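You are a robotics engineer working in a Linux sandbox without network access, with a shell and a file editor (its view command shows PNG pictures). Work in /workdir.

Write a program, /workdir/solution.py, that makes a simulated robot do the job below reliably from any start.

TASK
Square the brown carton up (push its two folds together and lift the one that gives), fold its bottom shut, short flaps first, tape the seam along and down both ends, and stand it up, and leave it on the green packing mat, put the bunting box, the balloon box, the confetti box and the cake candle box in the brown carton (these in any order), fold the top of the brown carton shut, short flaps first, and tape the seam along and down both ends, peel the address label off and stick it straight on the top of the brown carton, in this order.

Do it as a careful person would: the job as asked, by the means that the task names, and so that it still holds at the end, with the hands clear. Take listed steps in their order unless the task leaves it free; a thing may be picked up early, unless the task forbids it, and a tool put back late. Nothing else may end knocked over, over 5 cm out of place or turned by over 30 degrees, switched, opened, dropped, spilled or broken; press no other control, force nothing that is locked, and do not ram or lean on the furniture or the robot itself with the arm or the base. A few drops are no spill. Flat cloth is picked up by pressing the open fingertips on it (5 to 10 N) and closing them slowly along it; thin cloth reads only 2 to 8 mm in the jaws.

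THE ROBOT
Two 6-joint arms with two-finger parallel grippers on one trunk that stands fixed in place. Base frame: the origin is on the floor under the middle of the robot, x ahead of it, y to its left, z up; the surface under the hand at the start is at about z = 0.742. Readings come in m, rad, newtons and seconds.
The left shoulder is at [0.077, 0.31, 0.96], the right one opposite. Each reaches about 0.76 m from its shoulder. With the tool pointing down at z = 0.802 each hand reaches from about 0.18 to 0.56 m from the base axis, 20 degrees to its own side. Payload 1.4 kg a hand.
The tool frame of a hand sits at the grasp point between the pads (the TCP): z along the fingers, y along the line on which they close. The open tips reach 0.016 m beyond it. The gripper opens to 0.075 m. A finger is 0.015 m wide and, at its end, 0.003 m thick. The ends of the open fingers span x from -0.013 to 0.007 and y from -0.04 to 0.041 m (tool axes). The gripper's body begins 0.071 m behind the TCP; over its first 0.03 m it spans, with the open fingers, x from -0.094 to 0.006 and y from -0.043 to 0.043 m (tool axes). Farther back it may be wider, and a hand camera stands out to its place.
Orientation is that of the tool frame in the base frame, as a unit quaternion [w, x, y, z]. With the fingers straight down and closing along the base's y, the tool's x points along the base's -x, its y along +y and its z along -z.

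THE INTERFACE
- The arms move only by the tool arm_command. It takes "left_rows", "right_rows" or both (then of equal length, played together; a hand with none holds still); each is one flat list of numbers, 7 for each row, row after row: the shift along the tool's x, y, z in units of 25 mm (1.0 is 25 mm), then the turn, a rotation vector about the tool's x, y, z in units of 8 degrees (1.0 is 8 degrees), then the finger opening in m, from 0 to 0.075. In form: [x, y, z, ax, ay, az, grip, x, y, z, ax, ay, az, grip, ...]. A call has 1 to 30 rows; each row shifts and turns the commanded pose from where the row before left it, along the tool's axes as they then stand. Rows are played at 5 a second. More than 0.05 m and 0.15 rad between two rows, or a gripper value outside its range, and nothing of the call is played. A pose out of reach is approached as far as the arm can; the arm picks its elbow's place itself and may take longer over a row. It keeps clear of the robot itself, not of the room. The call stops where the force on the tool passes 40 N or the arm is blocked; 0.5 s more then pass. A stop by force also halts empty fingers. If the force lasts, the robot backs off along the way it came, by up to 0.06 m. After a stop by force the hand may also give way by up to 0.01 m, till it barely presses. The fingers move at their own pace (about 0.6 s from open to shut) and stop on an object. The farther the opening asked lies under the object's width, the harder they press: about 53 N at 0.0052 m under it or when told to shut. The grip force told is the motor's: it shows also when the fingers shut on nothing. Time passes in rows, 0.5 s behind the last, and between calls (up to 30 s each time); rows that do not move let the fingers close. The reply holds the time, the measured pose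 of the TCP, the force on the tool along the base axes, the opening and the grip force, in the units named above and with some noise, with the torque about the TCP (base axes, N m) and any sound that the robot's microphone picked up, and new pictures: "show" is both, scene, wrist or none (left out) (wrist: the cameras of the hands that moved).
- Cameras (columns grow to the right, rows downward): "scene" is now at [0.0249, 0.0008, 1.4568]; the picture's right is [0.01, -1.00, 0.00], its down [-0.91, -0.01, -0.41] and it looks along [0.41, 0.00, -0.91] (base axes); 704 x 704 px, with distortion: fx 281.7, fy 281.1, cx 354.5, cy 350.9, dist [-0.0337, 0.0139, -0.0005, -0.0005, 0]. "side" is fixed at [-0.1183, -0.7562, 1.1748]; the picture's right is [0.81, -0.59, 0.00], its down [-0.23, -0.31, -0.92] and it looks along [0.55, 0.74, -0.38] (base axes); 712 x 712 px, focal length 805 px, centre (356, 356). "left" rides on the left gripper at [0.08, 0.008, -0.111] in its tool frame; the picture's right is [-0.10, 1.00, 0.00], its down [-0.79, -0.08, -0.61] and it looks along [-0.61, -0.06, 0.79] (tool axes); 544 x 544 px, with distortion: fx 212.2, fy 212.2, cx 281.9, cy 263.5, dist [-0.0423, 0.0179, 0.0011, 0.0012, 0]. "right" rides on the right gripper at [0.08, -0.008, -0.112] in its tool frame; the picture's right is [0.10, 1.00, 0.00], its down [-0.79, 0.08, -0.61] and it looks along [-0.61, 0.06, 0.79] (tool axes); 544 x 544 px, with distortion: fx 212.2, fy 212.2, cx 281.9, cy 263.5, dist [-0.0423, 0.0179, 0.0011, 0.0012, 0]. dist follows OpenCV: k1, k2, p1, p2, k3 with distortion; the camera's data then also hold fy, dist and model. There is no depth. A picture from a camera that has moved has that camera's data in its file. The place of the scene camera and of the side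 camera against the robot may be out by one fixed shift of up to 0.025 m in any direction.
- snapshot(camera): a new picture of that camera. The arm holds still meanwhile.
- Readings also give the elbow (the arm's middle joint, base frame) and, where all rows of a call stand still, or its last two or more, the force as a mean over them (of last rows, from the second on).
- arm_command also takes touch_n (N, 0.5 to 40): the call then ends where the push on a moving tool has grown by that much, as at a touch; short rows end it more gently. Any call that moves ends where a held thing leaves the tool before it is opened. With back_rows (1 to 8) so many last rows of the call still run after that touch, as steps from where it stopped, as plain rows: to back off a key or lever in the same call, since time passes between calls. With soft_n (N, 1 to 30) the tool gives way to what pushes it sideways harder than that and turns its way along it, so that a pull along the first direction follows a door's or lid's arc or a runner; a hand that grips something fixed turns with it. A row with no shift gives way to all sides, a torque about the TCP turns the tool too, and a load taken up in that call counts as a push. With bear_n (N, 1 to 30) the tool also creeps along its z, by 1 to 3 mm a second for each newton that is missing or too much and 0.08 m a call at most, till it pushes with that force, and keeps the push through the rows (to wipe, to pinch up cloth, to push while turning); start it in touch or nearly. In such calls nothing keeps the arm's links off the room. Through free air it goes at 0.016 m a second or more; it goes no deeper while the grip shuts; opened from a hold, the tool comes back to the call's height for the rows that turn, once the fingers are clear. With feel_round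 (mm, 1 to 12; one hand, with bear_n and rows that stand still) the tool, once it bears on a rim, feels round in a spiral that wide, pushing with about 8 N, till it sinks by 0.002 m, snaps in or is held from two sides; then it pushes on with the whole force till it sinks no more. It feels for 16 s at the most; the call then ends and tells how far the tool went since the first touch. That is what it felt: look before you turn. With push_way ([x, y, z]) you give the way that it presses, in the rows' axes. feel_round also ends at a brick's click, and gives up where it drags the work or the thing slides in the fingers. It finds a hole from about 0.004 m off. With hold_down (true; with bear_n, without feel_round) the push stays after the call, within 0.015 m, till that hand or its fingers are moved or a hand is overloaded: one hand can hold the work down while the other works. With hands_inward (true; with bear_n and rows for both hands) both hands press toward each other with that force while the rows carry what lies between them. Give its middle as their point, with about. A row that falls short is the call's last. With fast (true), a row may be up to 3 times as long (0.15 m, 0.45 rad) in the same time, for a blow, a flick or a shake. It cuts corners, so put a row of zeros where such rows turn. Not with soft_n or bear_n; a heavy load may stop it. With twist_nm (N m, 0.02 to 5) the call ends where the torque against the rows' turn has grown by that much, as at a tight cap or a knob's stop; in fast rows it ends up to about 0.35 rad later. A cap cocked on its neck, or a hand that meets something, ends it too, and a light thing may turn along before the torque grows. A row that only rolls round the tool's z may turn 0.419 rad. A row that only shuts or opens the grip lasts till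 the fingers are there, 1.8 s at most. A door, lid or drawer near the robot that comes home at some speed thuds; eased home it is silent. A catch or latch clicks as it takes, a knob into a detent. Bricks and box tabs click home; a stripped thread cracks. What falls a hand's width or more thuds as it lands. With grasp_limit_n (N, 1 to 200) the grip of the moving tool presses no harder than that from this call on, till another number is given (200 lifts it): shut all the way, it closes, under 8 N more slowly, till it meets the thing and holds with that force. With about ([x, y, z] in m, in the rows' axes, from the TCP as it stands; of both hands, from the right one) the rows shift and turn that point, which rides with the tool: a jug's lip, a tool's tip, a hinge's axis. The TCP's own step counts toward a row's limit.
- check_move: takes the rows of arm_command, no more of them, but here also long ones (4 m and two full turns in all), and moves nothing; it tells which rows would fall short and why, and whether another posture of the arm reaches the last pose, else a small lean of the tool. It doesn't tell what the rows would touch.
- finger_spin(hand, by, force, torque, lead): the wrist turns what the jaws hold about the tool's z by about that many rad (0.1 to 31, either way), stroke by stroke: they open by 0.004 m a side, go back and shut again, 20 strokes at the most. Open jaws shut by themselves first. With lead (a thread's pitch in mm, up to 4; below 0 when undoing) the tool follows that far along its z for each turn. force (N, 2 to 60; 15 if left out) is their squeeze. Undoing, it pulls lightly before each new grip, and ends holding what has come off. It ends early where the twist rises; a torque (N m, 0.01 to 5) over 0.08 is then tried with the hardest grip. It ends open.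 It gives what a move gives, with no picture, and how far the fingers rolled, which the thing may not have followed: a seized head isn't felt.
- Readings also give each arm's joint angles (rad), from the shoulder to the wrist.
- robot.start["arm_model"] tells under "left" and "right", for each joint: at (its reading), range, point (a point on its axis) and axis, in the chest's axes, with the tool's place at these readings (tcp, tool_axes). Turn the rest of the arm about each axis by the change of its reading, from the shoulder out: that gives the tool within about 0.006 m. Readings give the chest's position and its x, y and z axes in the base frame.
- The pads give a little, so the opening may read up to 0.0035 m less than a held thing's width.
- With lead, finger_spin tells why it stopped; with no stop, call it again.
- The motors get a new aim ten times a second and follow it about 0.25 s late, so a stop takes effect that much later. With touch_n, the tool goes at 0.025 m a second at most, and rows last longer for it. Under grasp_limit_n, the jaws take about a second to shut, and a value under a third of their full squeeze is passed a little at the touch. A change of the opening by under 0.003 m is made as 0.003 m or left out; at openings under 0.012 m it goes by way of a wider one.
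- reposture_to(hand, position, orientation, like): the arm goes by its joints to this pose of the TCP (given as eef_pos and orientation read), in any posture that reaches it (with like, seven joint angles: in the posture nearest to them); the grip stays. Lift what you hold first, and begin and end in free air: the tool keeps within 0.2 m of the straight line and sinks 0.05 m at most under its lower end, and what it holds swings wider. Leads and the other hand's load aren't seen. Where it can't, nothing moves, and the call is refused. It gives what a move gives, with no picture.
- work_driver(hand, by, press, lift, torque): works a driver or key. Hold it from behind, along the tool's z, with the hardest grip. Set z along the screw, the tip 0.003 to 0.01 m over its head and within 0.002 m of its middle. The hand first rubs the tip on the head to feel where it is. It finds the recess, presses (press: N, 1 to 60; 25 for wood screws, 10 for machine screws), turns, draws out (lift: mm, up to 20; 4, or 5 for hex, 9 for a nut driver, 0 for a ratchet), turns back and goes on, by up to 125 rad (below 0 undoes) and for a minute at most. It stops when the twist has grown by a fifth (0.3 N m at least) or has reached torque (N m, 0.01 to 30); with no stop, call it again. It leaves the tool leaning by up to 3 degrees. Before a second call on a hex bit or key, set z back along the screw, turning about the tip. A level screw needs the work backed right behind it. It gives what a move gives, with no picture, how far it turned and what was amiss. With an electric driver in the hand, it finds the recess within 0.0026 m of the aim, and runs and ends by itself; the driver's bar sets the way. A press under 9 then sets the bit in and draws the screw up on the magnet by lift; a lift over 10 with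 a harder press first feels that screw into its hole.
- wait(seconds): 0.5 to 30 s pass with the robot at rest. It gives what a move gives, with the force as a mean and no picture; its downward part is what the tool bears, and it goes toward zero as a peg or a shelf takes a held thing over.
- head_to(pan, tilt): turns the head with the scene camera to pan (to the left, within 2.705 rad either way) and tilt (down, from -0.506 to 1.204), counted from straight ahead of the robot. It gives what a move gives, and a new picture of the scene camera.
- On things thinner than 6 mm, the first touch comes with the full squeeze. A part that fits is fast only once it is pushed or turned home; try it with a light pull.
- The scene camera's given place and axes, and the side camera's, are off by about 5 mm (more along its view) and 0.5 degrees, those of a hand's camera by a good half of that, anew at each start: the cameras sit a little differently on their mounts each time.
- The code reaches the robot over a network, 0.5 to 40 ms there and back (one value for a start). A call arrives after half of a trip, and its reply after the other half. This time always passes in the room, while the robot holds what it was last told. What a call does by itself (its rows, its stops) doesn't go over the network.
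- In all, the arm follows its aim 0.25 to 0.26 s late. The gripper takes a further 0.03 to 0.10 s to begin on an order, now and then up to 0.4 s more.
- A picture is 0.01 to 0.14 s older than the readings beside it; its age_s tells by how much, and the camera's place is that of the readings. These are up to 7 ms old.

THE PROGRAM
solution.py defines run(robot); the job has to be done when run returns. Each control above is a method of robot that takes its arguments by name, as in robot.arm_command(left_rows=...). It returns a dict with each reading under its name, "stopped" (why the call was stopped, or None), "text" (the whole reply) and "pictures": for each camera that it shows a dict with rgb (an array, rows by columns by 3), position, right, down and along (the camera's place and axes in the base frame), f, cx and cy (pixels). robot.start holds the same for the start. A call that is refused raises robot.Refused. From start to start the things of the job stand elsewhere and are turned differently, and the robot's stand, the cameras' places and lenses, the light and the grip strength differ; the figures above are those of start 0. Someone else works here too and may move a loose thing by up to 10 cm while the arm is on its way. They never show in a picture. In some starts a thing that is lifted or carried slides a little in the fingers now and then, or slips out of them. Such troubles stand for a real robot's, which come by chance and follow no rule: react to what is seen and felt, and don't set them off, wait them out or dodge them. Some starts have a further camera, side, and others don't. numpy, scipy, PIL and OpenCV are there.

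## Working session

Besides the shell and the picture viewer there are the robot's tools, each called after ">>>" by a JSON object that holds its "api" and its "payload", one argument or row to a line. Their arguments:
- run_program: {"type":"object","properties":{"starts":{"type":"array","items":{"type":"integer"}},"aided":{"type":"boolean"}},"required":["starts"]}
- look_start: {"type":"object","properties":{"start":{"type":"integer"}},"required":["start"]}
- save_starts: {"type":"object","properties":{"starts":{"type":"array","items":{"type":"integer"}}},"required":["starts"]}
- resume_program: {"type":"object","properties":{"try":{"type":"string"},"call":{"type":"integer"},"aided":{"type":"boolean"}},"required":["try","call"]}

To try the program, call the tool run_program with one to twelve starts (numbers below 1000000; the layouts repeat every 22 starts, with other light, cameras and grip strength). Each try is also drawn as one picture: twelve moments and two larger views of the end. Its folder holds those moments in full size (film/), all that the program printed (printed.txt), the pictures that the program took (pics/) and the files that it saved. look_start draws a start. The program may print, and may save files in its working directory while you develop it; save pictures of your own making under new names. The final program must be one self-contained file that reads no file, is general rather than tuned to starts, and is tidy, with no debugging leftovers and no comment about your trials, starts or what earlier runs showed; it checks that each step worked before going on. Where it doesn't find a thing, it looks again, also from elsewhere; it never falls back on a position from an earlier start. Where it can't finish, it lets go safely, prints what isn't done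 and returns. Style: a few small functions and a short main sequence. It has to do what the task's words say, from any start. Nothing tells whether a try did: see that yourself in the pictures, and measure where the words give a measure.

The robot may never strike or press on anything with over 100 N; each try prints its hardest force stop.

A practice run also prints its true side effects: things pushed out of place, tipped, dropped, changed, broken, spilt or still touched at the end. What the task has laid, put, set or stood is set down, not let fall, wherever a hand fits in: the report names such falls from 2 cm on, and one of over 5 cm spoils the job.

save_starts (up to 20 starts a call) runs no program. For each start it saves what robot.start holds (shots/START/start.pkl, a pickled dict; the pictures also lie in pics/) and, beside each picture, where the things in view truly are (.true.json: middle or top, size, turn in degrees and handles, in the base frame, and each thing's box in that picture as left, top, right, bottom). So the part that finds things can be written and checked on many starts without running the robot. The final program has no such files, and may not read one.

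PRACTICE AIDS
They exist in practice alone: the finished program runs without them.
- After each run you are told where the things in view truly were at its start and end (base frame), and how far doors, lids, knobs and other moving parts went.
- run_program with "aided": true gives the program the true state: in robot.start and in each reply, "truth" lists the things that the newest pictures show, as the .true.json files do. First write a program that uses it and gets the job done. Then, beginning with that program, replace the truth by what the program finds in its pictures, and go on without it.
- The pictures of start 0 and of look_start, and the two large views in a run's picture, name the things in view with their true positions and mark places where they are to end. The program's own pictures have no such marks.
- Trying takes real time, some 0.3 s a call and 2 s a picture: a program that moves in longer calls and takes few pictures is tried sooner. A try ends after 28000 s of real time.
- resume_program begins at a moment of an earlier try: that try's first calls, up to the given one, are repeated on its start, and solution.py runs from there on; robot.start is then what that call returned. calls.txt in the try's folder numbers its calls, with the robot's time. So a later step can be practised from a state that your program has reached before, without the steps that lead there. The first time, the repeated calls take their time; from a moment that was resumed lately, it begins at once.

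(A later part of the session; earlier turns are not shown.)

```bash
cd /workdir; cat src/f_see.py src/f_watch.py
```

```text
# ---------------------------------------------------------------- fitting models to a picture

HUES = {"carton": (15, 41, 0.2), "red": (345, 372, 0.42), "bunting box": (315, 350, 0.14), "cake candle box": (200, 240, 0.25),
        "balloon box": (85, 142, 0.18), "confetti box": (43, 62, 0.35), "mat": (146, 178, 0.22)}
EDGES = np.array([a + (b - a) * np.linspace(0, 1, 13)[:, None] for a, b in product(CORNERS, CORNERS) if (b - a).sum() == abs(b - a).sum() == 2])


class View:
    """What a picture shows of colours and edges, but for the parts that the given balls hide."""

    def __init__(self, cam, hiding=()):
        self.cam, hidden = cam, np.zeros(cam.image.shape[:2], np.uint8)
        self.hue, self.strength, self.light = cv2.split(cv2.cvtColor(cv2.GaussianBlur(cam.image, (0, 0), 0.6), cv2.COLOR_RGB2HSV))
        for *p, radius in hiding:
            depth = (p - cam.p) @ cam.R[:, 2]
            if depth > 0.15:
                cv2.circle(hidden, cam.pixel(p).astype(int).tolist(), int(cam.f[0] * (radius + 0.012) / depth * 1.2), 1, -1)
        self.dark = (self.light < 0.53) & (self.strength < np.where(abs(self.hue - 235) < 45, 0.38, 0.15))
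        self.bare = hidden == 0
        shade = np.log(cv2.GaussianBlur(cam.image, (0, 0), 0.7) + 0.1)
        steep = np.hypot(cv2.Sobel(shade, -1, 1, 0), cv2.Sobel(shade, -1, 0, 1)).mean(2) / 8
        self.shade = shade.mean(2)
        self.edges = (steep / (steep + 0.08) - 0.2).astype(np.float32) * self.bare

    def coloured(self, name):
        if name == "dark":
            return self.dark & self.bare
        low, high, least = HUES[name]
        return ((self.hue - low) % 360 < high - low) & (self.strength > least) & ~self.dark & self.bare

    def patch(self, name, zone):
        """The convex outline, filled, of the largest patch of this colour within the zone, or None."""
        mask = self.coloured(name) & zone
        count, parts = cv2.connectedComponents(cv2.morphologyEx(mask.astype(np.uint8), cv2.MORPH_CLOSE, np.ones((5, 5))))
        sizes = np.bincount(parts[mask], minlength=count + 1)
        if sizes.max() < 40:
            return None
        outline = cv2.convexHull(cv2.findNonZero((parts == sizes.argmax()).astype(np.uint8)))
        return cv2.fillConvexPoly(np.zeros(mask.shape, np.uint8), outline, 1) > 0

    def votes(self, mask, unknown=False):
        return (np.where(mask, 1, -1) * (self.bare & ~(unknown & ~mask))).astype(np.float32)

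    def cover(self, votes, solids):
        """The sum of the votes under the outlines of these convex solids."""
        outlines = [cv2.convexHull((self.cam.pixel(points) * 16).clip(-1e5, 1e5).astype(np.int32)) for points in solids]
        every = np.vstack(outlines)[:, 0] // 16
        (left, top), (right, bottom) = np.maximum(every.min(0) - 1, 0), every.max(0).clip(0) + 3
        votes = votes[top:bottom, left:right]
        canvas = np.zeros(votes.shape, np.uint8)
        for outline in outlines if votes.size else ():
            cv2.fillConvexPoly(canvas, outline - np.int32([left, top]) * 16, 255, cv2.LINE_AA, 4)
        return float((canvas * votes).sum()) / 255

    def agreement(self, mask, solids):
        """The share that the mask and the outlines of these solids have in common, dark parts left aside."""
        votes = self.votes(mask, self.dark)
        return self.cover(np.maximum(votes, 0), solids) / max(1, (votes > 0).sum() - self.cover(np.minimum(votes, 0), solids))

    def along_edges(self, blocks):
        """How well the edges of these blocks, as far as they don't hide each other, lie on the picture's edges."""
        P = np.concatenate([block.points(EDGES[block.half[abs(EDGES[:, 0] - EDGES[:, 1]).argmax(1)] > 0.005]) for block in blocks])
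        uv, rays = self.cam.pixel(P), ((P[:, 1:] + P[:, :-1]) / 2 - self.cam.p).reshape(-1, 3)
        seen = np.ones(len(rays), bool)
        for block in blocks:
            d, eye = block.R.T @ rays.T + 1e-9, ((self.cam.p - block.p) @ block.R)[:, None]
            middle, half = -eye / d, block.half[:, None] / abs(d)
            enter = (middle - half).max(0)
            seen &= (enter > (middle + half).min(0)) | (enter > 0.999)
        values = np.nan_to_num(sample(self.edges, (uv[:, 1:] + uv[:, :-1]) / 2)) * np.linalg.norm(np.diff(uv, axis=1), axis=2)
        return float(values.ravel() @ seen)

    def fluting(self, flap):
        """How much the picture flickers along the flap's free edge, where the card's flutes show."""
        shades = sample(self.shade, self.cam.pixel(flap.points(Y + np.linspace(-0.9, 0.9, int(flap.half[0] / 0.002))[:, None] * X)))
        steps = np.nan_to_num(abs(np.diff(shades)))
        return float((steps / (steps + 0.08)).sum())

    def match(self, votes, blocks, weight=4):
        return self.cover(votes, [block.points(CORNERS) for block in blocks]) + weight * self.along_edges(blocks)


def search(score, spread, rounds=24, count=40):
    """The numbers, within some spreads of zero, that score best: each round draws new ones round the last round's best."""
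    chance, mean, cov = np.random.default_rng(0), np.zeros(len(spread)), np.diag(np.square(spread))
    for _ in range(rounds):
        tries = np.vstack([mean, chance.multivariate_normal(mean, cov, count)])
        best = tries[np.argsort([-score(x) for x in tries])[:count // 5]]
        mean, cov = best.mean(0), 0.6 * cov + 0.4 * (best - mean).T @ (best - mean) / len(best)
    return mean


def best_place(view, mask, height, score, yaws):
    """The point at this height and the axes that score best, starting from the middle of the mask."""
    p = view.cam.on_level(np.argwhere(mask).mean(0)[::-1], height)
    yaw = max(yaws * DEG, key=lambda yaw: score(p, rot(yaw * Z)))
    x = search(lambda x: score(p + (x[0], x[1], 0), rot((yaw + x[2]) * Z)), (0.008, 0.008, 0.12), 16, 30)
    return p + (x[0], x[1], 0), rot((yaw + x[2]) * Z)


# ---------------------------------------------------------------- finding the things

BOXES = {"cake candle box": V(0.085, 0.045, 0.022), "bunting box": V(0.1, 0.052, 0.03),
         "balloon box": V(0.08, 0.05, 0.036), "confetti box": V(0.07, 0.05, 0.035)}
FEEDER, LABEL, GUN_SIZE = V(0.118, 0.12, 0.075), V(0.114, 0.076), V(0.307, 0.125, 0.058)
BOARD_LEAN = 28 * DEG
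RING = np.array([(np.cos(a), np.sin(a), z) for a in np.arange(20) * np.pi / 10 for z in (-1, 1)])
GUN_PARTS = (CORNERS * (0.0624, 0.009, 0.013) + (-0.088, -0.0146, 0.0046), RING * (0.034, 0.034, 0) + (0.0363, 0.0106, 0.0264),
             RING * (0.0536, 0.0536, 0.024) + (0.0363, 0.0106, 0.0033))


class Gun(Block):
    """The tape gun on its side: x from the handle to the nose, y toward the roll."""

    def __init__(self, p, R):
        super().__init__(p, R, GUN_SIZE / 2)
        self.parts = [Block(p + R @ middle, R, half) for middle, half in (
            ((-0.088, -0.0175, 0), (0.066, 0.02, 0.022)), ((0.036, 0.01, 0), (0.054, 0.054, 0.029)), ((0.11, -0.035, 0), (0.045, 0.028, 0.029)))]

    def clearance(self, balls):
        return min(part.clearance(balls) for part in self.parts)


def table_zone(cam, mat, low=(-0.22, -0.66), high=(0.42, 0.66)):
    """The pixels that show this part of the table."""
    rows, columns = cam.image.shape[:2]
    rays = cam.ray(np.stack(np.meshgrid(np.arange(2.0, columns, 4), np.arange(2.0, rows, 4)), -1))
    P = (cam.p + rays * (mat[2] - cam.p[2]) / np.minimum(rays[..., 2:], -1e-3) - mat)[..., :2]
    return cv2.resize(((P > low) & (P < high)).all(2).astype(np.uint8), (columns, rows), interpolation=cv2.INTER_NEAREST) > 0


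def find_mat(cam):
    """The middle of the mat's top, going by the camera's given place, or None."""
    mask = View(cam).coloured("mat") & table_zone(cam, V(0.5, 0, TABLE_TOP), (-0.3, -0.45), (0.35, 0.45))
    P = cam.on_level(np.argwhere(cv2.erode(mask.astype(np.uint8), np.ones((2, 2))))[:, ::-1] - 0.5, MAT_TOP) if mask.sum() > 800 else []
    return np.percentile(P, (0.5, 99.5), axis=0).mean(0) if len(P) > 300 else None


def find_block(view, colour, size, zone, yaws=np.arange(-90, 90, 15), more=lambda block: []):
    """The block of this size and colour that lies on the table, or None; more gives further blocks that show their edges with it."""
    mask = view.patch(colour, zone)
    if mask is None:
        return None
    votes = view.votes(mask, view.dark)

    def score(p, R):
        block = Block(p, R, size / 2)
        return view.cover(votes, [block.points(CORNERS)]) + 4 * view.along_edges([block, *more(block)])

    block = Block(*best_place(view, mask, TABLE_TOP + size[2] / 2, score, yaws), size / 2)
    return block if view.agreement(mask, [block.points(CORNERS)]) > 0.5 else None


def label_on(feeder):
    return Block(feeder.points(V(-0.44, 0, 1.01)), feeder.R, V(*LABEL / 2, 0.0002))


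class Feeder(Block):
    """The label feeder: its x runs along the label, from the end that stands out."""

    def clearance(self, balls):
        return min(super().clearance(balls), label_on(self).clearance(balls) - 0.005)


def find_feeder(view, zone):
    block = find_block(view, "dark", FEEDER, zone, np.arange(-180, 180, 4), lambda feeder: [label_on(feeder)])
    return block and Feeder(block.p, block.R, block.half)


def reds_in(view, zone):
    return cv2.morphologyEx((view.coloured("red") & zone).astype(np.uint8), cv2.MORPH_OPEN, np.ones((3, 3))) > 0


def find_gun(view, zone):
    """The gun as it lies on its side, found by its red handle and hub and its roll of tape, or None."""
    red, origin = reds_in(view, zone), V(-0.03, -0.003, 0.012)
    if red.sum() < 100:
        return None
    reds, wholes = view.votes(view.coloured("red"), view.dark), view.votes(view.coloured("red") | view.coloured("carton"), view.dark)

    def score(p, R):
        handle, hub, roll = [p + (points - origin) @ R.T for points in GUN_PARTS]
        return view.cover(reds, [handle, hub]) + view.cover(wholes, [handle, roll])

    p, R = best_place(view, red, TABLE_TOP + GUN_SIZE[2] / 2 + origin[2], score, np.arange(-180, 180, 12))
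    return Gun(p - R @ origin, R) if score(p, R) > 1.5 * red.sum() else None


def find_board(view, mat):
    """The board that leans behind the mat, placed by its brown drawings; without them, the room where it could be."""
    brown = view.coloured("carton") & (view.strength > 0.27)
    _, parts, stats, _ = cv2.connectedComponentsWithStats(brown.astype(np.uint8))
    elsewhere = np.unique(parts[~table_zone(view.cam, mat, (0.165, -0.42), (1.2, 0.5)) | cv2.dilate(view.coloured("red").astype(np.uint8), np.ones((5, 5))) > 0])
    pixels = np.argwhere(~np.isin(parts, elsewhere) & (stats[parts, cv2.CC_STAT_AREA] > 30))[:, ::-1] * 1.0
    R, foot, width = rot(BOARD_LEAN * Y), mat + V(0.175, 0, 0), 0.26
    if len(pixels) > 300:
        foot[0] = np.percentile(view.cam.on_level(pixels, TABLE_TOP + 0.017)[:, 0], 0.5) - 0.012
        rays = view.cam.ray(pixels)
        across = view.cam.p[1] + rays[:, 1] * ((foot - view.cam.p) @ R[:, 0]) / (rays @ R[:, 0])
        foot[1], width = np.percentile(across, (1, 99)).mean(), 0.22
    return Block(foot + R @ V(0.01, 0, 0.15), R, V(0.01, width, 0.15))


def loose_flaps(carton):
    """The flaps whose angle a picture has to tell."""
    if abs(carton.R[2, 1]) < 0.5:
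        return [(carton.facing(Z), TOP if carton.rigid else BOTTOM)]
    return [] if carton.shut(carton.upper) else [(wall, carton.upper) for wall in WALLS]


def fit_carton(view, votes, guess):
    """The carton near guess that fits the picture best, and its score."""
    flaps, near, skewing = loose_flaps(guess), (guess.near, guess.upper), not guess.rigid
    trust = np.r_[0.14, [0.2] * len(flaps)]

    def varied(x):
        bent = {key: min(guess.flaps[key] + angle, (77 if key[0] in ("front", "back") else 91) * DEG) for key, angle in zip(flaps, x[4:])}
        carton = guess.but(skew=max(guess.skew + x[3] * skewing, 2 * DEG), flaps={**guess.flaps, **bent})
        return carton.placed(V(*(guess.middle[:2] + x[:2]), carton.middle[2]), rot(x[2] * Z) @ guess.R)

    def score(x):
        carton = varied(x)
        flutes = view.fluting(carton.flap(*near)) if len(flaps) > 1 else 0
        return view.match(votes, carton.blocks()) + 18 * flutes - 20 * np.log1p(np.square(x[3:] / trust)).sum()

    x = search(score, np.r_[0.009, 0.009, 0.05, trust], 14, 40)
    for n, key in enumerate(flaps):
        x = max([x] + [np.where(np.arange(len(x)) == 4 + n, angle - guess.flaps[key], x) for angle in np.arange(-40, 91, 3) * DEG], key=score)
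    x = x + search(lambda step: score(x + step), np.r_[0.003, 0.003, 0.02, trust / 2.5], 16, 40)
    return varied(x), score(x)


# ---------------------------------------------------------------- keeping an eye on the table

def head_view(rig):
    cam = Camera(rig.call("snapshot", camera="scene")["pictures"]["scene"])
    return View(cam.moved(rig.head_error, cam.p), np.vstack([hand.body(hand.pose) for hand in rig.hands]))


def other_views(rig):
    """Turn the head to one way after the other, and place each of its pictures by the mat."""
    for pan, tilt in ((0, 1.15), (0, 0.95), (0.3, 1.1), (-0.3, 1.1), (0, 1.1)):
        cam = Camera(rig.call("head_to", pan=pan, tilt=tilt)["pictures"]["scene"])
        if rig.mat is None:
            rig.mat = find_mat(cam)
            if rig.mat is None:
                continue
            calibrate(rig)
        fit = fit_to_mat(cam, rig.mat, cam.p, np.r_[[0.02] * 3, [0.012] * 3], rough=True)
        if fit is not None and rig.drawings is None:
            rig.head_error = fit[0]
        if rig.head_error is not None:
            yield head_view(rig)


def find_thing(view, mat, name):
    if name == "feeder":
        return find_feeder(view, table_zone(view.cam, mat, (-0.15, 0), (0.42, 0.66)))
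    zone = table_zone(view.cam, mat)
    return find_gun(view, zone) if name == "gun" else find_block(view, name, BOXES[name], zone)


def still_there(view, mat, name, thing):
    """How well the picture agrees with the thing lying where it did, from 0 to 1."""
    zone = table_zone(view.cam, thing.p, (-0.2, -0.2), (0.2, 0.2)) & table_zone(view.cam, mat)
    if name == "gun":
        return view.agreement(reds_in(view, zone), [thing.p + points @ thing.R.T for points in GUN_PARTS[:2]])
    mask = view.patch("dark" if name == "feeder" else name, zone)
    return 0.0 if mask is None else view.agreement(mask, [thing.points(CORNERS)])


def reach_for(rig, hand, name, pose, blocks):
    """Bring the hand over the pose in which it is to grip this thing, and tell how far aside its camera sees the thing."""
    rig.travel(hand, raised(pose, 0.06), blocks)
    rig.settle({hand: raised(pose, 0.045)}, within=0.002)
    view, thing = View(rig.look(hand)), rig.things[name]
    shifts = np.arange(-0.012, 0.0121, 0.002)[:, None] * thing.R[:, 1]
    shares = [still_there(view, rig.mat, name, Block(thing.p + shift, thing.R, thing.half)) for shift in shifts]
    wrist_log(rig, hand, name, shares)  # DEV
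    if max(shares) < 0.5:
        raise Failed(f"the {name} has moved")
    return shifts[np.argmax(shares)]


def find_flat_carton(view, mat):
    flat, votes = Carton(V(0, 0, MAT_TOP + BOARD), LYING), view.votes(view.coloured("carton"))
    mask = view.patch("carton", table_zone(view.cam, mat, (-0.3, -0.3), (0.25, 0.3)))
    if mask is None:
        return None
    return flat.placed(*best_place(view, mask, flat.middle[2], lambda p, R: view.match(votes, flat.placed(p, R).blocks()), np.arange(-150, 30, 10)))


def outline(cam, carton, rim):
    """The pixels that the carton covers, and so many more round it."""
    hull = cv2.convexHull(cam.pixel(np.vstack([block.points(CORNERS) for block in carton.blocks()])).astype(np.int32))
    return cv2.dilate(cv2.fillConvexPoly(np.zeros(cam.image.shape[:2], np.uint8), hull, 1), np.ones((2 * rim + 1,) * 2)) > 0


def on_board(cam, mask, board):
    rays = cam.ray(np.argwhere(mask)[:, ::-1] * 1.0) if mask.any() else np.zeros((0, 3))
    return cam.p + rays * (((board.points(-X) - cam.p) @ board.R[:, 0]) / (rays @ board.R[:, 0]))[:, None]


def survey(rig):
    """Find the mat, measure the hands and the head against it, and find the things."""
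    rig.swing({hand: parked(hand) for hand in rig.hands})
    for view in other_views(rig):
        found = {name: find_thing(view, rig.mat, name) for name in [*BOXES, "gun", "feeder"] if name not in rig.things}
        rig.things.update({name: thing for name, thing in found.items() if thing}, board=find_board(view, rig.mat))
        rig.carton = find_flat_carton(view, rig.mat)
        if rig.carton and all(found.values()):
            drawn = view.coloured("carton") & ~outline(view.cam, rig.carton, 3) & table_zone(view.cam, rig.mat, (0.16, -0.42), (1.2, 0.5))
            rig.drawings, rig.gun_home = on_board(view.cam, drawn, rig.things["board"]), rig.things["gun"]
            return
    raise Failed("not all things were found")


def carton_votes(rig, view):
    """For each pixel, 1 where it shows the carton, -1 where it doesn't, and 0 where it can't tell."""
    unknown = (view.dark | np.any([view.coloured(name) for name in BOXES], 0)).astype(np.uint8)
    if rig.carton.shut(TOP):
        cv2.fillConvexPoly(unknown, cv2.convexHull(view.cam.pixel(label_spot(rig.carton).points(CORNERS * 1.2)).astype(np.int32)), 1)
    other = np.zeros_like(unknown)
    columns, rows = view.cam.pixel(rig.drawings).round().astype(int).clip(0, V(*other.shape[::-1]).astype(int) - 1).T
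    other[rows, columns] = 1
    if "gun" in rig.things:
        roll = view.cam.pixel(rig.things["gun"].p + GUN_PARTS[2] * 1.1 @ rig.things["gun"].R.T)
        cv2.fillConvexPoly(other, cv2.convexHull(roll.astype(np.int32)), 1)
    return view.votes(view.coloured("carton"), unknown > 0) * (cv2.dilate(other, np.ones((3, 3))) == 0)


def misfit(view, votes, carton):
    """The pixels that speak against the carton standing so, as a share of those that it covers."""
    solids = [block.points(CORNERS) for block in carton.blocks()]
    brown, other = (cv2.erode((votes * sign > 0).astype(np.float32), np.ones((3, 3))) for sign in (1, -1))
    brown *= outline(view.cam, carton, 25)
    return (view.cover(other, solids) + brown.sum() - view.cover(brown, solids)) / max(view.cover(abs(votes), solids), 1)


def confirm(rig, carton):
    """Make sure that the carton still stands where it was seen."""
    view = head_view(rig)
    wrong = misfit(view, carton_votes(rig, view), carton)
    say('   confirm %.3f' % wrong)  # DEV
    if wrong > 0.09:
        raise Failed("the carton has moved")


def shows_tape(view, carton):
    """Whether a strip of stronger colour runs along the whole seam."""
    spots = carton.top + np.linspace(-0.09, 0.09, 10)[:, None, None] * carton.seam + V(-0.01, 0.01, -0.06, 0.06)[:, None] * cross(Z, carton.seam)
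    strength = sample(view.strength, view.cam.pixel(spots))
    say('   tape', strength.T[:, ::3].ravel().round(2))  # DEV
    return (strength[:, :2].mean(1) > np.median(strength[:, 2:]) + 0.1).mean() > 0.85


def label_spot(carton):
    """The label as it is to lie: on the near half of the top, along the seam."""
    return Block(carton.top + 0.033 * cross(Z, carton.seam), rot(bearing(carton.seam) * Z), V(*LABEL / 2, 0.0002))


def shows_label(view, label):
    """Whether it is mostly white there, but for the end that may stand out over an edge."""
    uv = view.cam.pixel(label.points(np.array(list(product(np.linspace(-0.3, 0.8, 12), np.linspace(-0.8, 0.8, 9), [0])))))
    white = (sample(view.strength, uv) < 0.17) & (sample(view.light, uv) > 0.65)
    say('   label share %.2f' % white.mean())  # DEV
    return white.mean() > 0.6


def follow_things(rig, view):
    """Find again those things on the table that no longer lie where they did, unless an arm hides them."""
    for name in [*BOXES, "gun", "feeder"]:
        if name in rig.things and view.cover((~view.bare).astype(np.float32), [rig.things[name].points(CORNERS)]) > 60:
            continue
        if name not in rig.stowed and (name not in rig.things or still_there(view, rig.mat, name, rig.things[name]) < 0.72):
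            thing = find_thing(view, rig.mat, name)
            say('   refind', name, name in rig.things and (still_there(view, rig.mat, name, rig.things[name]), rig.things[name].p), thing and (still_there(view, rig.mat, name, thing), thing.p))  # DEV
            if thing and still_there(view, rig.mat, name, thing) > 0.6:
                rig.things[name] = thing


def tipped(carton):
    """The carton as it would lie or stand if it had tipped over toward the robot or away from it."""
    for angle in (np.pi / 2, -np.pi / 2):
        fallen = carton.placed(carton.middle, rot(carton.seam * angle) @ carton.R)
        lowest = min(block.points(CORNERS)[:, 2].min() for block in fallen.blocks())
        yield fallen.but(p=fallen.p + (MAT_TOP - lowest) * Z)


def anywhere(view, votes, guess):
    """Of all turns of the guess, each moved onto the largest brown patch, the one that fits best."""
    mask = view.patch("carton", (votes > 0) & table_zone(view.cam, guess.middle, (-0.3, -0.35), (0.3, 0.35)))
    if mask is None:
        return guess

    def moved(turn):
        carton = guess.placed(guess.middle, rot(turn * Z) @ guess.R)
        here, there = (view.cam.on_level(np.argwhere(part).mean(0)[::-1], guess.middle[2]) for part in (outline(view.cam, carton, 0), mask))
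        return carton.but(p=carton.p + there - here)

    return max(map(moved, np.arange(-84, 85, 6) * DEG), key=lambda carton: view.match(votes, carton.blocks()))


def best_fit(view, votes, expected, before):
    """The carton that the picture shows: as expected, as before, tipped over, or any of these elsewhere."""
    fits = [fit_carton(view, votes, expected)]
    if misfit(view, votes, fits[0][0]) > 0.02 or not fits[0][0].like(expected, 0.03, 8 * DEG):
        guesses = [expected] + [before] * (not (before.like(expected, 0.01) and abs(before.skew - expected.skew) < 0.2))
        if expected.skew > 60 * DEG and abs(before.R[2] @ expected.R[2]) > 0.5:
            guesses += tipped(before)
        fits += [fit_carton(view, votes, start) for start in guesses[1:] + [anywhere(view, votes, guess) for guess in guesses]]
    return max(fits, key=lambda fit: fit[1])[0]


def see(rig, expected, before):
    """Look how the carton stands now, with other turns of the head where it doesn't show plainly."""
    for view in joined([head_view(rig)], other_views(rig)):
        follow_things(rig, view)
        votes = carton_votes(rig, view)
        rig.carton = best_fit(view, votes, expected, before)
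        seen_log(rig, view, votes, expected, before, rig.carton)  # DEV
        if misfit(view, votes, rig.carton) < 0.06:
            return rig.carton
        expected, before = rig.carton, expected
    raise Failed("the carton doesn't show as it should")
```

```bash
cd /workdir; cat src/j_gun.py src/l_label.py src/z_dev.py e41.py
```

```text
# ---------------------------------------------------------------- the tape gun

ROLLER, ROLLER_RADIUS, HANDLE, GUN_WEIGHT = V(0.1415, -0.0505, 0), 0.012, V(-0.045, -0.0175, -0.004), 3.9
GUN_CENTRE, AIMS = V(0.02, -0.005, 0), (0.003, 0.01, -0.005)
GUN = np.array([(f, -0.0175, 0, 0.019) for f in (-0.138, -0.11, -0.08, -0.05, -0.02)]
               + [(0.04 + 0.03 * np.cos(a), 0.008 + 0.03 * np.sin(a), 0, 0.029) for a in np.arange(8) * np.pi / 4]
               + [(f, l, z, 0.014) for f, l in ((0.1415, -0.0505), (0.115, -0.03)) for z in (-0.014, 0.014)])


def lying_gun(handle, yaw):
    R = rot(yaw * Z)
    return Gun(handle - R @ HANDLE, R)


def take_gun(rig, blocks, facing, then=()):
    """Grip the lying gun's handle from above, the fingers' slope toward its nose (0) or its end (180), fit to lay it then so."""
    hand, gun = rig.right, rig.things["gun"]

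    def ways(opening):
        for pitch in (90, 80, 70, 60, 50) if facing == 0 else (90,):
            R = lean(facing, pitch)
            poses = [(g.p + g.R @ (HANDLE - 0.025 * X * (facing == 0)), g.R @ R, opening) for g in (gun, *then)]
            yield [raised(poses[0], 0.06), *poses]

    around = [thing for thing in rig.things.values() if thing is not gun] + blocks
    wide, narrow = (choose(hand, ways(opening), around, enough=0.015)[1:] for opening in (0.05, 0.036))
    path = wide if margin(hand, wide, around) > min(0.005, margin(hand, narrow, around) - 0.001) else narrow
    pick = (path[0][0] + reach_for(rig, hand, "gun", path[0], blocks), *path[0][1:])
    rig.move({hand: [raised(pick, 0.038), pick]}, speed=0.08, rest=1)
    if abs(rig.grip(hand, 0.0, grasp_limit_n=200) - 0.022) > 0.004:
        raise Failed("the fingers missed the gun's handle")
    p, R = V(*path[0][0][:2], hand.pose[0][2]), path[0][1]
    del rig.things["gun"]
    hand.hold(np.column_stack([(gun.p + GUN[:, :3] @ gun.R.T - p) @ R, GUN[:, 3]]), GUN_WEIGHT, (gun.p + gun.R @ GUN_CENTRE - p) @ R, path[0])
    return path, ((p - gun.p) @ gun.R, gun.R.T @ R)


def red_in_hand(rig):
    return View(Camera(rig.call("snapshot", camera="right")["pictures"]["right"])).coloured("red")


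def check_seat(rig, seat):
    """Make sure that the hand's camera still sees the gun's red parts where it saw them first."""
    now = red_in_hand(rig)
    say('   seat %.3f' % ((now & seat).sum() / max(1, (now | seat).sum())), seat.sum(), now.sum())  # DEV
    if (now & seat).sum() < 0.9 * (now | seat).sum():
        raise Failed("the gun has slid in the fingers")


def move_gun(rig, carton, goal):
    """Lay the gun like goal."""
    gun, hand, blocks = rig.things["gun"], rig.right, carton.blocks()
    start, end = gun.p + gun.R @ HANDLE, goal.p + goal.R @ HANDLE
    first, last = bearing(gun.R[:, 0]), bearing(goal.R[:, 0])
    path, _ = take_gun(rig, blocks, 0, [lying_gun(start + (end - start) * t, first + (last - first) * t) for t in np.linspace(0, 1, 7)[1:]])
    rig.move({hand: [raised(pose, 0.06)[:2] for pose in path]}, speed=0.08, turn=0.5)
    set_down(rig, hand, path[-1], blocks)
    rig.things["gun"] = goal
    return carton


def gun_pose(grip, roller, s, rise, force=0 * Z):
    """The hand's pose that has the roller at a point and pressing with a force, and the handle leading along s and raised by rise degrees."""
    nose, left = -s * np.cos(rise * DEG) - Z * np.sin(rise * DEG), Z * np.cos(rise * DEG) - s * np.sin(rise * DEG)
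    G = np.column_stack([nose, left, cross(nose, left)])
    p = roller + G @ (grip[0] - ROLLER)
    return p, G @ grip[1], 0.0, np.r_[force, cross(roller - p, force)]


def roller_of(hand):
    return hand.body(hand.pose)[-4:-2, :3].mean(0)


def tape(rig, carton, aside, depth=0.055):
    """Roll one strip up the right wall, along the seam and down the left wall, aimed so far aside.

    The left hand starts on the two long flaps. The strip counts as whole if it was heard to unwind on each stretch,
    didn't snap on the way, and the roller went down the last wall."""
    left, right = rig.hands
    s, away, blocks, things = carton.seam, cross(carton.seam, Z), carton.blocks(), list(rig.things.values())
    top, end, r, sounds = carton.top + aside * away, LONG / 2 + BOARD, ROLLER_RADIUS, []
    gun, facing = rig.things["gun"], left.pose[1]

    def hold(along, force, height=0.004):
        return pushing(tips(carton.top + along * s + height * Z, facing, 0.034), -force * Z)

    def roll(along, height, rise, onward=0.0, down=0.0):
        return gun_pose(grip, top + along * s + height * Z, s, rise, onward * s - down * Z)

    def stretch(*legs, reached=-np.inf):
        for leg in legs:
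            rig.move(leg, speed=0.04)
            right.trim = right.trim - 0.8 * away * ((roller_of(right) - top) @ away)
        sounds.append(set(rig.heard))
        rig.heard.clear()
        if (roller_of(right) - top) @ s < reached - 0.018:
            raise Failed("the roller is stuck")

    def last_wall(rise):
        return [roll(end - 0.012, r, rise, 0, 6), roll(end, r, rise, 0, 4.5), roll(end + 0.011, 0.007, rise, 0, 1.5),
                roll(end + r + 0.002, -0.008, rise), *[roll(end + r, -down, rise, -5.5) for down in (0.015, 0.035, depth + 0.005)]]

    rig.move({left: [hold(0.08, 9), hold(0, 9), hold(0, 20)]}, speed=0.06)
    lying, grip = take_gun(rig, blocks, 180)
    seat = red_in_hand(rig)
    rig.move({right: [raised(lying[0], 0.1)[:2]]}, speed=0.1)
    ready = roll(-end - 0.04, -depth, 90)
    rig.travel(right, ready[:3], blocks)
    rig.settle({right: ready}, within=0.002)
    gun_log(rig, carton, aside)  # DEV
    check_seat(rig, seat)
    rig.move({right: [roll(-end - r, -depth, 95), roll(-end - r, -depth, 95, 5.5)]}, speed=0.04, rest=2)
    wall = roller_of(right)
    rig.heard.clear()
    rig.move({right: [roll(-end - r, 0, 90, 5.5), roll(-end - 0.008, 0.01, 88, 3)]}, speed=0.04)
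    for height in (0.001, 0.004, 0.007, 0.01):
        rig.move({right: [roll(-end - 0.004, r + height, 86, 1.5), roll(0.016 - end, r + height, 83, 1)]}, speed=0.04)
        if (roller_of(right) - wall) @ s > 0.011:
            break
    else:
        raise Failed("the roller doesn't get over the edge")
    rig.heard.discard("snap")
    stretch({right: [roll(0.016 - end, r, 83, 1, 3.5), roll(0.026 - end, r, 80, 0.8, 5.5)]}, reached=0.026 - end)
    stretch({right: [roll(-0.065, r, 75, 0, 7)]}, {right: [roll(-0.035, r, 70, 0, 7)], left: [hold(0.055, 9)]},
            {right: [roll(0, r, 70, 0, 7)], left: [hold(0.095, 9)]}, reached=-0.005)
    gun_log(rig, carton, aside)  # DEV
    rig.move({left: [hold(0.1, 0, 0.01), hold(0.2, 0)]}, speed=0.1)
    rig.travel(left, overhead(left), blocks)
    finish = choose(right, [last_wall(rise) for rise in (22, 27, 32)], things, enough=0.02)
    stretch({right: [roll(0.03, r, 55, 0, 6.5)]}, {right: [roll(0.062, r, 40, 0, 6.5)]}, {right: finish[:1]}, reached=end - 0.012)
    gun_log(rig, carton, aside)  # DEV
    release = hold_down(rig, carton, [along * s - 0.055 * away for along in (0, -0.03)], finish + [right.command(pose) for pose in finish])
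    stretch({right: finish[1:-2]})
    stretch({right: finish[-2:-1]})
    rig.move({right: finish[-1:]}, speed=0.04)
    rig.whole_strip = ("snap" not in set.union(*sounds) and all("rip" in heard for heard in sounds[:3] + [sounds[4] | rig.heard])
                       and (top - roller_of(right))[2] > depth - 0.015)
    say('   strip', rig.whole_strip, sounds, rig.heard, 'last z %.0f' % ((roller_of(right) - top)[2] * 1000))  # DEV
    rig.move({right: [roll(end + r + 0.02, -depth, 27)]}, speed=0.04)
    rig.move({left: release}, speed=0.1)
    rig.travel(left, overhead(left), blocks)
    rig.move({right: [roll(end + 0.045, -depth - 0.005, 52), roll(end + 0.05, 0.07, 55), roll(0, 0.07, 65)]}, speed=0.1)
    set_down(rig, right, lying[0], blocks)
    rig.things["gun"] = gun
    return carton


# ---------------------------------------------------------------- the label

TAB, FREE = 0.013, 0.078
LABEL_BALLS = np.array([(x, y, 0.1, 0.01) for x in (-0.03, 0.03) for y in (-0.04, 0.04)])


def laying(carton, pitch, camera):
    """The path that brings the pinched label down along the seam, its free end first, and then draws the fingers out."""
    s = carton.seam
    R, end = lean(bearing(-s) / DEG, pitch, camera), label_spot(carton).p - s * LABEL[0] / 2
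    way = [tips(end + FREE * (s * np.cos(a) + Z * np.sin(a)) - R[:, 2] * (LABEL[0] - TAB - FREE), R)
           for a in np.linspace(pitch + 30, 0, 7) * DEG]
    return [raised(way[0], 0.03), *way, (way[-1][0] + 0.03 * s, R, 0.012), (way[-1][0] + 0.045 * s + 0.03 * Z, R, 0.012)]


def peeling(label, pitch, camera, deeper):
    """The path that pinches the end of the label that stands out from the feeder, and draws the label up and off."""
    onward = label.R[:, 0]
    tab = label.p - onward * (LABEL[0] / 2 - TAB - deeper)
    pinch = tips(tab, lean(bearing(onward) / DEG, pitch, camera), 0.03)
    step = onward * (1 - np.cos((pitch + 10) * DEG)) + Z * np.sin((pitch + 10) * DEG)
    return [backed(pinch, 0.04), pinch, tips(tab + 0.1 * step, pinch[1]), tips(tab + 0.1 * step + 0.08 * Z, pinch[1])]


def peel(rig, label, path, blocks):
    hand = rig.left
    rig.travel(hand, path[0], [*blocks, label])
    rig.settle({hand: path[0]})
    rig.move({hand: path[1:2]}, speed=0.05, rest=1)
    rig.grip(hand, 0.0, grasp_limit_n=200)
    rig.peels += 1
    rig.move({hand: path[2:]}, speed=0.05, rest=1)
    tell(rig, 'peeled')  # DEV
    hand.hold(LABEL_BALLS)


def stick(rig, carton, lay):
    """Lay the held label down along the path, let go of it under the other hand's fingers, and press it on all over."""
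    left, right = rig.hands
    s, blocks, middle = carton.seam, carton.blocks(), label_spot(carton).p

    def over(along, opening, height):
        return tips(middle + along * s + height * Z, R, opening)

    def dabs(spots, opening):
        touches = [over(along, opening, 0.003) for along in spots]
        return [pose for touch in touches for pose in (raised(touch, 0.01), touch, *[pushing(touch, -8 * Z)] * 3, raised(touch, 0.01))]

    rig.travel(left, lay[0], blocks)
    rig.settle({left: lay[0]})
    left.hold()
    rig.move({left: lay[1:-2]}, speed=0.04, rest=1)
    tell(rig, 'laid')  # DEV
    R = choose(right, [[tips(middle + along * s + 0.003 * Z, lean(bearing(s) / DEG - turn, pitch), 0.056) for along in (-0.012, -0.05, 0.045)]
                       for turn in (0, 20) for pitch in (50, 60, 40)], list(rig.things.values()), [*bodies(left, lay[-3:-1]), left.body(parked(left))],
               enough=0.012)[0][1]
    rig.travel(right, over(-0.012, 0.056, 0.03), blocks)
    first = dabs((-0.012, -0.031, -0.05), 0.056) + dabs((-0.05, -0.031, -0.012), 0.018)
    rig.move({right: first[:-1]}, speed=0.06)
    rig.grip(left, 0.012)
    rig.move({left: lay[-2:]}, speed=0.04)
    tell(rig, 'away')  # DEV
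    rig.travel(left, overhead(left), blocks)
    rig.move({right: first[-1:] + dabs((0.007, 0.026, 0.045), 0.018) + dabs((0.045, 0.026, 0.007), 0.056) + [over(0.007, 0.056, 0.04)]}, speed=0.06)
    return carton


def put_label(rig, carton, label):
    hand, things, ways = rig.left, list(rig.things.values()), []
    around = [thing for name, thing in rig.things.items() if name != "feeder"] + carton.blocks()
    for camera in (-90, 90):
        with contextlib.suppress(Failed):
            take = choose(hand, [peeling(label, pitch, camera, min(0.005 * rig.peels, 0.009)) for pitch in (30, 22, 15, 8)], around, enough=0.015)
            lay = choose(hand, [laying(carton, pitch, camera) for pitch in (25, 30, 20, 16)], things, enough=0.015)
            ways.append((min(margin(hand, take, around), margin(hand, lay, things), 0.015) - 0.01 * take[0][1][2, 2], take, lay))
    if not ways:
        raise Failed("the label can't be reached")
    _, take, lay = max(ways, key=lambda way: way[0])
    say('   label', '%.3f' % _, np.arcsin([-take[0][1][2, 2], -lay[0][1][2, 2]]) / DEG, take[0][1][:, 0], why(hand, take, around), '|', why(hand, lay, things))  # DEV
    peel(rig, label, take, carton.blocks())
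    return stick(rig, carton, lay)


# ================================================================ dev harness
import pickle, os, sys, json, traceback, time
np.set_printoptions(precision=3, suppress=True, linewidth=170)
LOG = open('log.txt', 'w'); DRY = False; HOOK = None
def say(*a):
    LOG.write(" ".join(map(str,a))+"\n"); LOG.flush()
TRACE=open('trace.txt','w')
def trace(n,name,k,r):
    fs=[f.name for f in traceback.extract_stack()[:-2] if f.name not in ('g','call','play','move','work','experiment','run','<lambda>','<module>') and 'solution' in f.filename][-3:]
    out='%d %.0fs %s %s'%(n,r.get('clock',0),'/'.join(fs),name if name!='arm_command' else 'rows%d'%(len(k.get('left_rows') or k.get('right_rows'))//7))
    if name=='snapshot': out+=' '+k['camera']
    for h in ('left','right'):
        if h+'_rows' in k and 'RIG' in globals():
            hand=getattr(RIG,h); hand.read(r); p,R=hand.pose
            out+=' | %s tip %s f %s o %.4f'%(h[0].upper(),((p+R[:,2]*TIP)*1000).round().astype(int),hand.force.round().astype(int),hand.opening)
    if 'right_rows' in k and RIG.right.weight>1 and RIG.carton:
        c=RIG.carton; b=RIG.right.body(RIG.right.pose); d=b[-4:-2,:3].mean(0)-c.top; n=b[-17,:3]-b[-13,:3]
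        out+=' roller s %.0f x %.0f z %.0f rise %.0f tq %.2f'%(d@c.seam*1000,d@cross(c.seam,Z)*1000,d[2]*1000,np.arctan2(n[2],n@c.seam)/DEG,RIG.right.torque@cross(c.seam,Z)); a=unit(b[-3,:3]-b[-4,:3]); a*=np.sign(a[0]); out+=' tilt %.1f yaw %.1f'%(np.arcsin(a[2])/DEG,np.arcsin(a@c.seam)/DEG)
    out+=' '+' '.join(l for l in r.get('text','').split('\n') if l.startswith('heard'))
    TRACE.write(out+'\n'); TRACE.flush()
class Counted:
    def __init__(s, robot, n=0): s.r = robot; s.Refused = getattr(robot,'Refused',ValueError); s.n = n; s.start = robot.start; s.truth = {}; s.note(robot.start)
    def note(s, r):
        s.now = {t['name']: t for t in r.get('truth', [])}
        s.truth.update(s.now)
    def __getattr__(s, name):
        f = getattr(s.r, name)
        def g(**k):
            r = f(**k); s.n += 1; s.note(r)
            trace(s.n,name,k,r)
            if r.get('stopped'): say('   [%d] stop:' % s.n, str(r['stopped'])[:150])
            for line in r.get('text', '').split('\n'):
                if not line.startswith(('heard: rip','left_', 'right_', 'clock', 'chest', 'head', 'left joints', 'right joints', 'stopped in', 'stops so', 'taken')) and line: say('   [%d] text:' % s.n, line[:200])
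            return r
        return g
class Packer(pickle.Pickler):
    def persistent_id(s,o):
        return (type(o).__name__,o.__dict__) if globals().get(type(o).__name__) is type(o) and hasattr(o,'__dict__') else None
class Unpacker(pickle.Unpickler):
    def persistent_load(s,k):
        o=globals()[k[0]].__new__(globals()[k[0]]); o.__dict__.update(k[1]); return o
def checkpoint(rig, name, **state):
    robot, reply = rig.robot, rig.reply; rig.robot = rig.reply = None
    f=open(f'cp_{name}.pkl', 'wb'); Packer(f,4).dump(dict(n=robot.n, truth=robot.truth, rig={k: v for k, v in rig.__dict__.items() if k not in ('left', 'right', 'hands')}, hands=[h.__dict__ for h in rig.hands], state=state)); f.close()
    rig.robot, rig.reply = robot, reply; say('== cp', name, 'call', robot.n)
def restore(robot, path):
    d = Unpacker(open(path, 'rb')).load(); c = Counted(robot, d['n']); c.truth = {**d['truth'], **c.truth}
    rig = Rig.__new__(Rig); rig.things={}; rig.__dict__.update(d['rig']); rig.robot, rig.reply = c, robot.start
    rig.hands = [Hand.__new__(Hand) for _ in range(2)]
    for h, s in zip(rig.hands, d['hands']): h.trim=np.zeros(3); h.astray=False; h.hold(); h.__dict__.update(s)
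    rig.left, rig.right = rig.hands
    globals()['RIG'] = rig
    return rig, d['state']
TELL=True
def tell(rig, tag='', cams=None, names=None, T=None):
    if cams is None and not TELL: return
    T = dict(T or {})
    if cams is None: cams=('side','scene') if rig.side else ('scene',)
    for c in cams:
        rig.call('snapshot', camera=c); T.update(rig.robot.now)
    out = []
    for n, t in T.items():
        if 'now' in t: out.append(n[13:].replace(' flap', '').replace('bottom', 'B').replace('top', 'T') + '=%.0f' % t['now'])
        elif n in (names or ('brown carton',)): out.append('%s %s y%s t%s' % (n, t.get('centre'), t.get('yaw'), t.get('tilt')))
    out = [o.replace('brown carton','C').replace('front ','f').replace('back ','b').replace('left ','l').replace('right ','r') for o in out if not o.endswith(('=0','=-0')) and not o.startswith('back wall')]
    say('[%d]' % rig.robot.n, *([tag, 'L', rig.left.pose[0], rig.left.force.round(0), 'R', rig.right.pose[0], rig.right.force.round(0)] if tag else []), ' '.join(sorted(out)))
    return T
def run(robot):
    try: experiment(robot)
    except KeyboardInterrupt: say('enough')
    except Exception: say(traceback.format_exc()); _print('EXC')
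def tip(p,Rm,g=0.0): return (p-Rm[:,2]*TIP,Rm,g)
def flat(T):
    c=T['brown carton']; C=V(*c['centre'][:2],0.742); a=c['yaw']*DEG; u=V(np.cos(a),np.sin(a),0); return C,u,np.cross(Z,u)
def stiff(rig,h):
    q0=joints_for(h.side,*h.aim)[0]; q1=joints_for(h.side,*h.reading)[0]; p,_,P,A=chain(h.side,q1); J=np.vstack([np.cross(A,p-P).T,A.T])
    say('     ',h.side,'dq',q1-q0,'tau',(J.T@np.r_[h.force,rig.reply[h.side+'_wrist_torque']]).round(2))
def chk(h,pose,tag=''):
    b=balls(h.side,pose[:2],pose[2] if len(pose)>2 else 0); say('   chk',tag,h.side,'room %.2f plinth %.3f table %.3f'%(h.room(pose[:2]),PLINTH.clearance(b),TABLE.clearance(b[4:])))
def fresh(robot):
    rig=Rig(Counted(robot)); globals()['RIG']=rig; return rig
def low(p,Rm,g=0.075):
    "pose that puts the lower finger's tip at p"
    up=Rm[:,1]*np.sign(Rm[2,1]); return (p-Rm[:,2]*TIP+up*(g/2+0.0015),Rm,g)
def campose(at, target, up):
    "tool pose that puts the hand camera at `at`, with `target` in the free upper part of the picture; `up`: where tool x points"
    d=unit(target-at); R=frame(d,up)@rot(Y*12*DEG); return at-R@CAMERA,R
def merit(h,pose,blocks=()):
    b=balls(h.side,pose[:2],pose[2] if len(pose)>2 else 0)
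    return min(h.room(pose[:2])*0.1,PLINTH.clearance(b),TABLE.clearance(b[4:]),*[k.clearance(b) for k in blocks])
def bestview(h,at,target,other=None,blocks=()):
    d=unit(target-at); e=unit(np.cross(d,V(0.3,0.2,1))); out=[]
    ob=balls(other.side,other.pose,other.opening) if other else None
    for a in np.arange(0,360,15)*DEG:
        for t in (-5,0,5):
            R=frame(d,rot(d*a)@e)@rot(Y*t*DEG); pose=(at-R@CAMERA,R,0.075); m=merit(h,pose,blocks)
            if other:
                b=balls(h.side,pose[:2],0.075); m=min(m,(np.linalg.norm(b[:,None,:3]-ob[None,:,:3],axis=2)-b[:,None,3]-ob[None,:,3]).min())
            out.append((m,pose))
    m,pose=max(out,key=lambda o:o[0]); say('   view merit %.3f'%m,pose[0]); return pose if m>0.005 else None
def truth_blocks(T,gun=None):
    out=[]
    for n,t in T.items():
        if n.endswith(' box') or n in ('label feeder','red tape gun'): out.append(Block(t['centre'],rot(Z*t['yaw']*DEG),V(*t['size'])/2))
    if gun and 'red tape gun' not in T: out.append(Block(V(gun[0],gun[1],0.769),rot(Z*gun[2]*DEG),V(0.307,0.125,0.058)/2))
    return out
def angles(T): return {n[13:].replace(' flap','').replace('bottom','B').replace('top','T'):t['now'] for n,t in T.items() if 'now' in t}
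def true_carton(rig,guess=None,cams=('side','scene'),tag='see',T=None):
    if DRY: return guess
    T=tell(rig,tag,cams,None,T); old=rig.robot.truth; c=guess.but() if guess else None
    if c is None:
        C,u,v=flat(old); c=Carton(C+BOARD*Z,np.column_stack([u,v,Z]))
    for n,t in T.items():
        w=n.split()
        if 'now' not in t: continue
        if w[3]=='wall': c.skew=(180-t['now'] if w[2]=='back' else t['now'])*DEG
        else: c.flaps[w[2],1 if w[3]=='top' else -1]=t['now']*DEG
    def res(x):
        k=c.but(p=c.p+x[:3],R=rot(x[3:])@c.R); out=[]
        for n,t in T.items():
            w=n.split()
            if n=='brown carton': out+=[*(k.wall('front').p-t['centre'])]
            elif 'now' in t: out+=[*((k.wall(w[2]) if w[3]=='wall' else k.flap(w[2],1 if w[3]=='top' else -1)).p-t['centre'])]
        return np.r_[out,x*1e-4]
    f=least_squares(res,np.zeros(6)); x=f.x
    if abs(f.fun).max()>0.002: say('   true_carton misfit %.4f'%abs(f.fun).max())
    return c.but(p=c.p+x[:3],R=rot(x[3:])@c.R)
def flatten(c):
    "the same carton with its axes snapped to the level"
    k=np.argmax(abs(c.R[2])); n=c.R[:,k]*np.sign(c.R[2,k]); ax=np.cross(n,Z)
    return c.placed(c.middle,rot(ax)@c.R)
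def why(hand,path,blocks,other=None):
    out=[]
    for n,pose in enumerate(path):
        q,r=joints_for(hand.side,*pose[:2]); m=np.minimum(q-LOW,HIGH-q); out.append((0.15*r if r>=0.03 else r-1,n,'reach' if r<m.min()-1e-9 else 'J%d'%(m.argmin()+1)))
        if r<0.03: continue
        b=hand.body(pose)
        for k,blk,bb,e in [('plinth',PLINTH,b,0),('table',TABLE,b[10:],0.004)]+[('blk%d'%i,x,b,0) for i,x in enumerate(blocks)]:
            cl=[blk.clearance(x[None]) for x in bb]; out.append((min(cl)+e,n,'%s/ball%d'%(k,np.argmin(cl)+len(b)-len(bb))))
        if other is not None: out.append((apart(b,other[min(n,len(other)-1)]),n,'other'))
    seen=set(); res=[]
    for v,n,k in sorted(out):
        if k.split('/')[0] not in seen and len(res)<3 and v<0.03: seen.add(k.split('/')[0]); res.append('%s@%d %.3f'%(k,n,v))
    return ', '.join(res)

_play=Rig.play; CHUNK=0; GUNTRUTH=0
def play(rig,tracks,**o):
    n=max(len(t) for t in tracks.values())
    if not CHUNK or rig.right.weight<1 or rig.right not in tracks or rig.stage!='tape' or np.linalg.norm((rig.right.body(rig.right.pose)[-3,:3]-rig.carton.top)*(1,1,2))>0.21: return _play(rig,tracks,**o)
    for k in range(0,n,CHUNK):
        _play(rig,{h:t[k:k+CHUNK] for h,t in tracks.items() if t[k:k+CHUNK]},**o)
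        if GUNTRUTH:
            rig.call('snapshot',camera='scene'); t=rig.robot.now.get('red tape gun')
            if t: TRACE.write('   true gun %s\n'%{k:v for k,v in t.items() if k not in ('name','box','size')})
Rig.play=play
_move=Rig.move; STEP=0
def move(rig,paths,**o):
    n=max(len(p) for p in paths.values())
    if not STEP or n<8 or DRY: return _move(rig,paths,**o)
    for k in range(0,n,STEP):
        r=_move(rig,{h:p[k:k+STEP] for h,p in paths.items() if p[k:k+STEP]},**o); tell(rig,'step%d'%k)
        if r: return r
Rig.move=move
RESUME=[]; UNTIL=99; STEPS=999
#CFG
SEES=[]; WRIST=[]; _print=print
def print(*a): say('PRINT',*a)
def errs(a,b):
    k=loose_flaps(b)
    return 'd %s yaw %.1f skew %.1f flaps %s'%(((a.middle-b.middle)*1000).round().astype(int),rotvec(a.R@b.R.T)[2]/DEG,(a.skew-b.skew)/DEG,[round((a.flaps[f]-b.flaps[f])/DEG) for f in k])
def pack(shot): return {**shot,'rgb':cv2.imencode('.png',shot['rgb'])[1]}
def seen_log(rig,view,votes,guess,before,fit):
    shot=rig.reply['pictures']['scene']; T=dict(rig.robot.now); m=misfit(view,votes,fit)
    if not T:
        if rig.side: rig.call('snapshot',camera='side')
        say('[%d] fit'%rig.robot.n,fit.middle,'%.0f'%(bearing(fit.seam)/DEG),'skew %.0f'%(fit.skew/DEG),[round(fit.flaps[f]/DEG) for f in loose_flaps(fit)],'misfit %.3f'%m,'| guess',errs(guess,fit)); return
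    true=flatten(true_carton(rig,fit,('side',) if rig.side else (),'',T)); true=true.but(p=true.p+rig.off)
    SEES.append(dict(stage=rig.stage,n=rig.robot.n,shot=pack(shot),err=rig.head_error,balls=np.vstack([h.body(h.pose) for h in rig.hands]),guess=vars(guess),true=vars(true),before=vars(before or guess),
        drawings=rig.drawings,mat=rig.mat,things={k:(b.p,b.R,b.half) for k,b in rig.things.items()},T=T,off=rig.off))
    say('     guess',errs(guess,true),'| fit',errs(fit,true),'misfit %.3f'%m)
def wrist_log(rig,hand,name,shares):
    t=rig.robot.now.get('red tape gun' if name=='gun' else name); b=rig.things[name]
    say('   wrist',name,'%.2f best %.2f at %d open %.3f'%(shares[6],max(shares),2*(np.argmax(shares)-6),hand.grip),t and ((t['centre']+rig.off-b.p)@b.R*1000).round())
def gun_log(rig,c,aside):
    if not rig.robot.truth: return
    rig.call('snapshot',camera='scene'); T=dict(rig.robot.now)
    if rig.side: rig.call('snapshot',camera='side'); T.update(rig.robot.now)
    t=T.get('red tape gun'); k=rig.robot.truth['brown carton']
    if not t: return
    aw=level(k['yaw']*DEG+np.pi/2)[:2]; aw*=np.sign(aw[0]); mid=V(*k['centre'][:2]); mid=mid+0.07675*aw*np.sign((c.middle[:2]-mid)@aw)
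    a,b=(t['centre'][:2]-mid)@aw,(t['handles'][0][:2]-mid)@aw; x=(roller_of(rig.right)-c.top)@cross(c.seam,Z)
    say('   gun: aim %.0f read %.0f true centre %.0f handle %.0f roller~%.0f f %.0f'%(aside*1000,x*1000,a*1000,b*1000,(a+1.4*(a-b))*1000,rig.right.force[2]+4))
def step_log(rig,stage):
    global STEPS
    rig.count+=1; checkpoint(rig,'%02d'%rig.count,k=rig.k); STEPS-=1
    if STEPS<0: raise KeyboardInterrupt
def spy(name):
    f=globals()[name]
    def g(rig,*a,**k):
        say('>',name,*[x for x in a if isinstance(x,str)]); rig.stage=name; return f(rig,*a,**k)
    globals()[name]=g
for n in 'set_aside raise_flap shift fold_walls move_gun upend slide spread fold_right fold_left tuck fold_long tape lay_over stow put_label'.split(): spy(n)
def experiment(robot):
    if RESUME and robot.start['clock']>0:
        def clock(path):
            d,f=os.path.split(path); n=Unpacker(open(path,'rb')).load()['n']; return [float(l.split()[1]) for l in open(d+'/calls.txt') if l.split()[0]==str(n)][0]
        path=min(RESUME,key=lambda p:abs(clock(p)-robot.start['clock'])); say('resume',path)
        rig,st=restore(robot,path)
        vars(rig).setdefault('heard',set()); vars(rig).setdefault('peels',0); vars(rig).setdefault('strips',{BOTTOM:0,TOP:0}); vars(rig).setdefault('whole_strip',True)
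        if 'also_brown' in vars(rig): rig.drawings=on_board(head_view(rig).cam,cv2.erode(vars(rig).pop('also_brown').astype(np.uint8),np.ones((3,3)))>0,rig.things['board'])
        k0=st['k']; rig.count-=1
    else:
        rig=fresh(robot); rig.side='side' in robot.start['pictures']; survey(rig); k0=0; T=rig.robot.truth; rig.off=np.zeros(3); rig.count=-1
        if T: rig.off=(rig.mat-T['green packing mat']['top'])*(1,1,0); say('frame off',rig.off,'side',rig.side)
    try:
        for rig.k,(what,(stage,n)) in list(enumerate(STAGES.items()))[k0:UNTIL]: work(rig,stage,n)
        say('DONE'); _print('DONE')
    finally: pickle.dump(SEES,open('sees.pkl','wb'))
```

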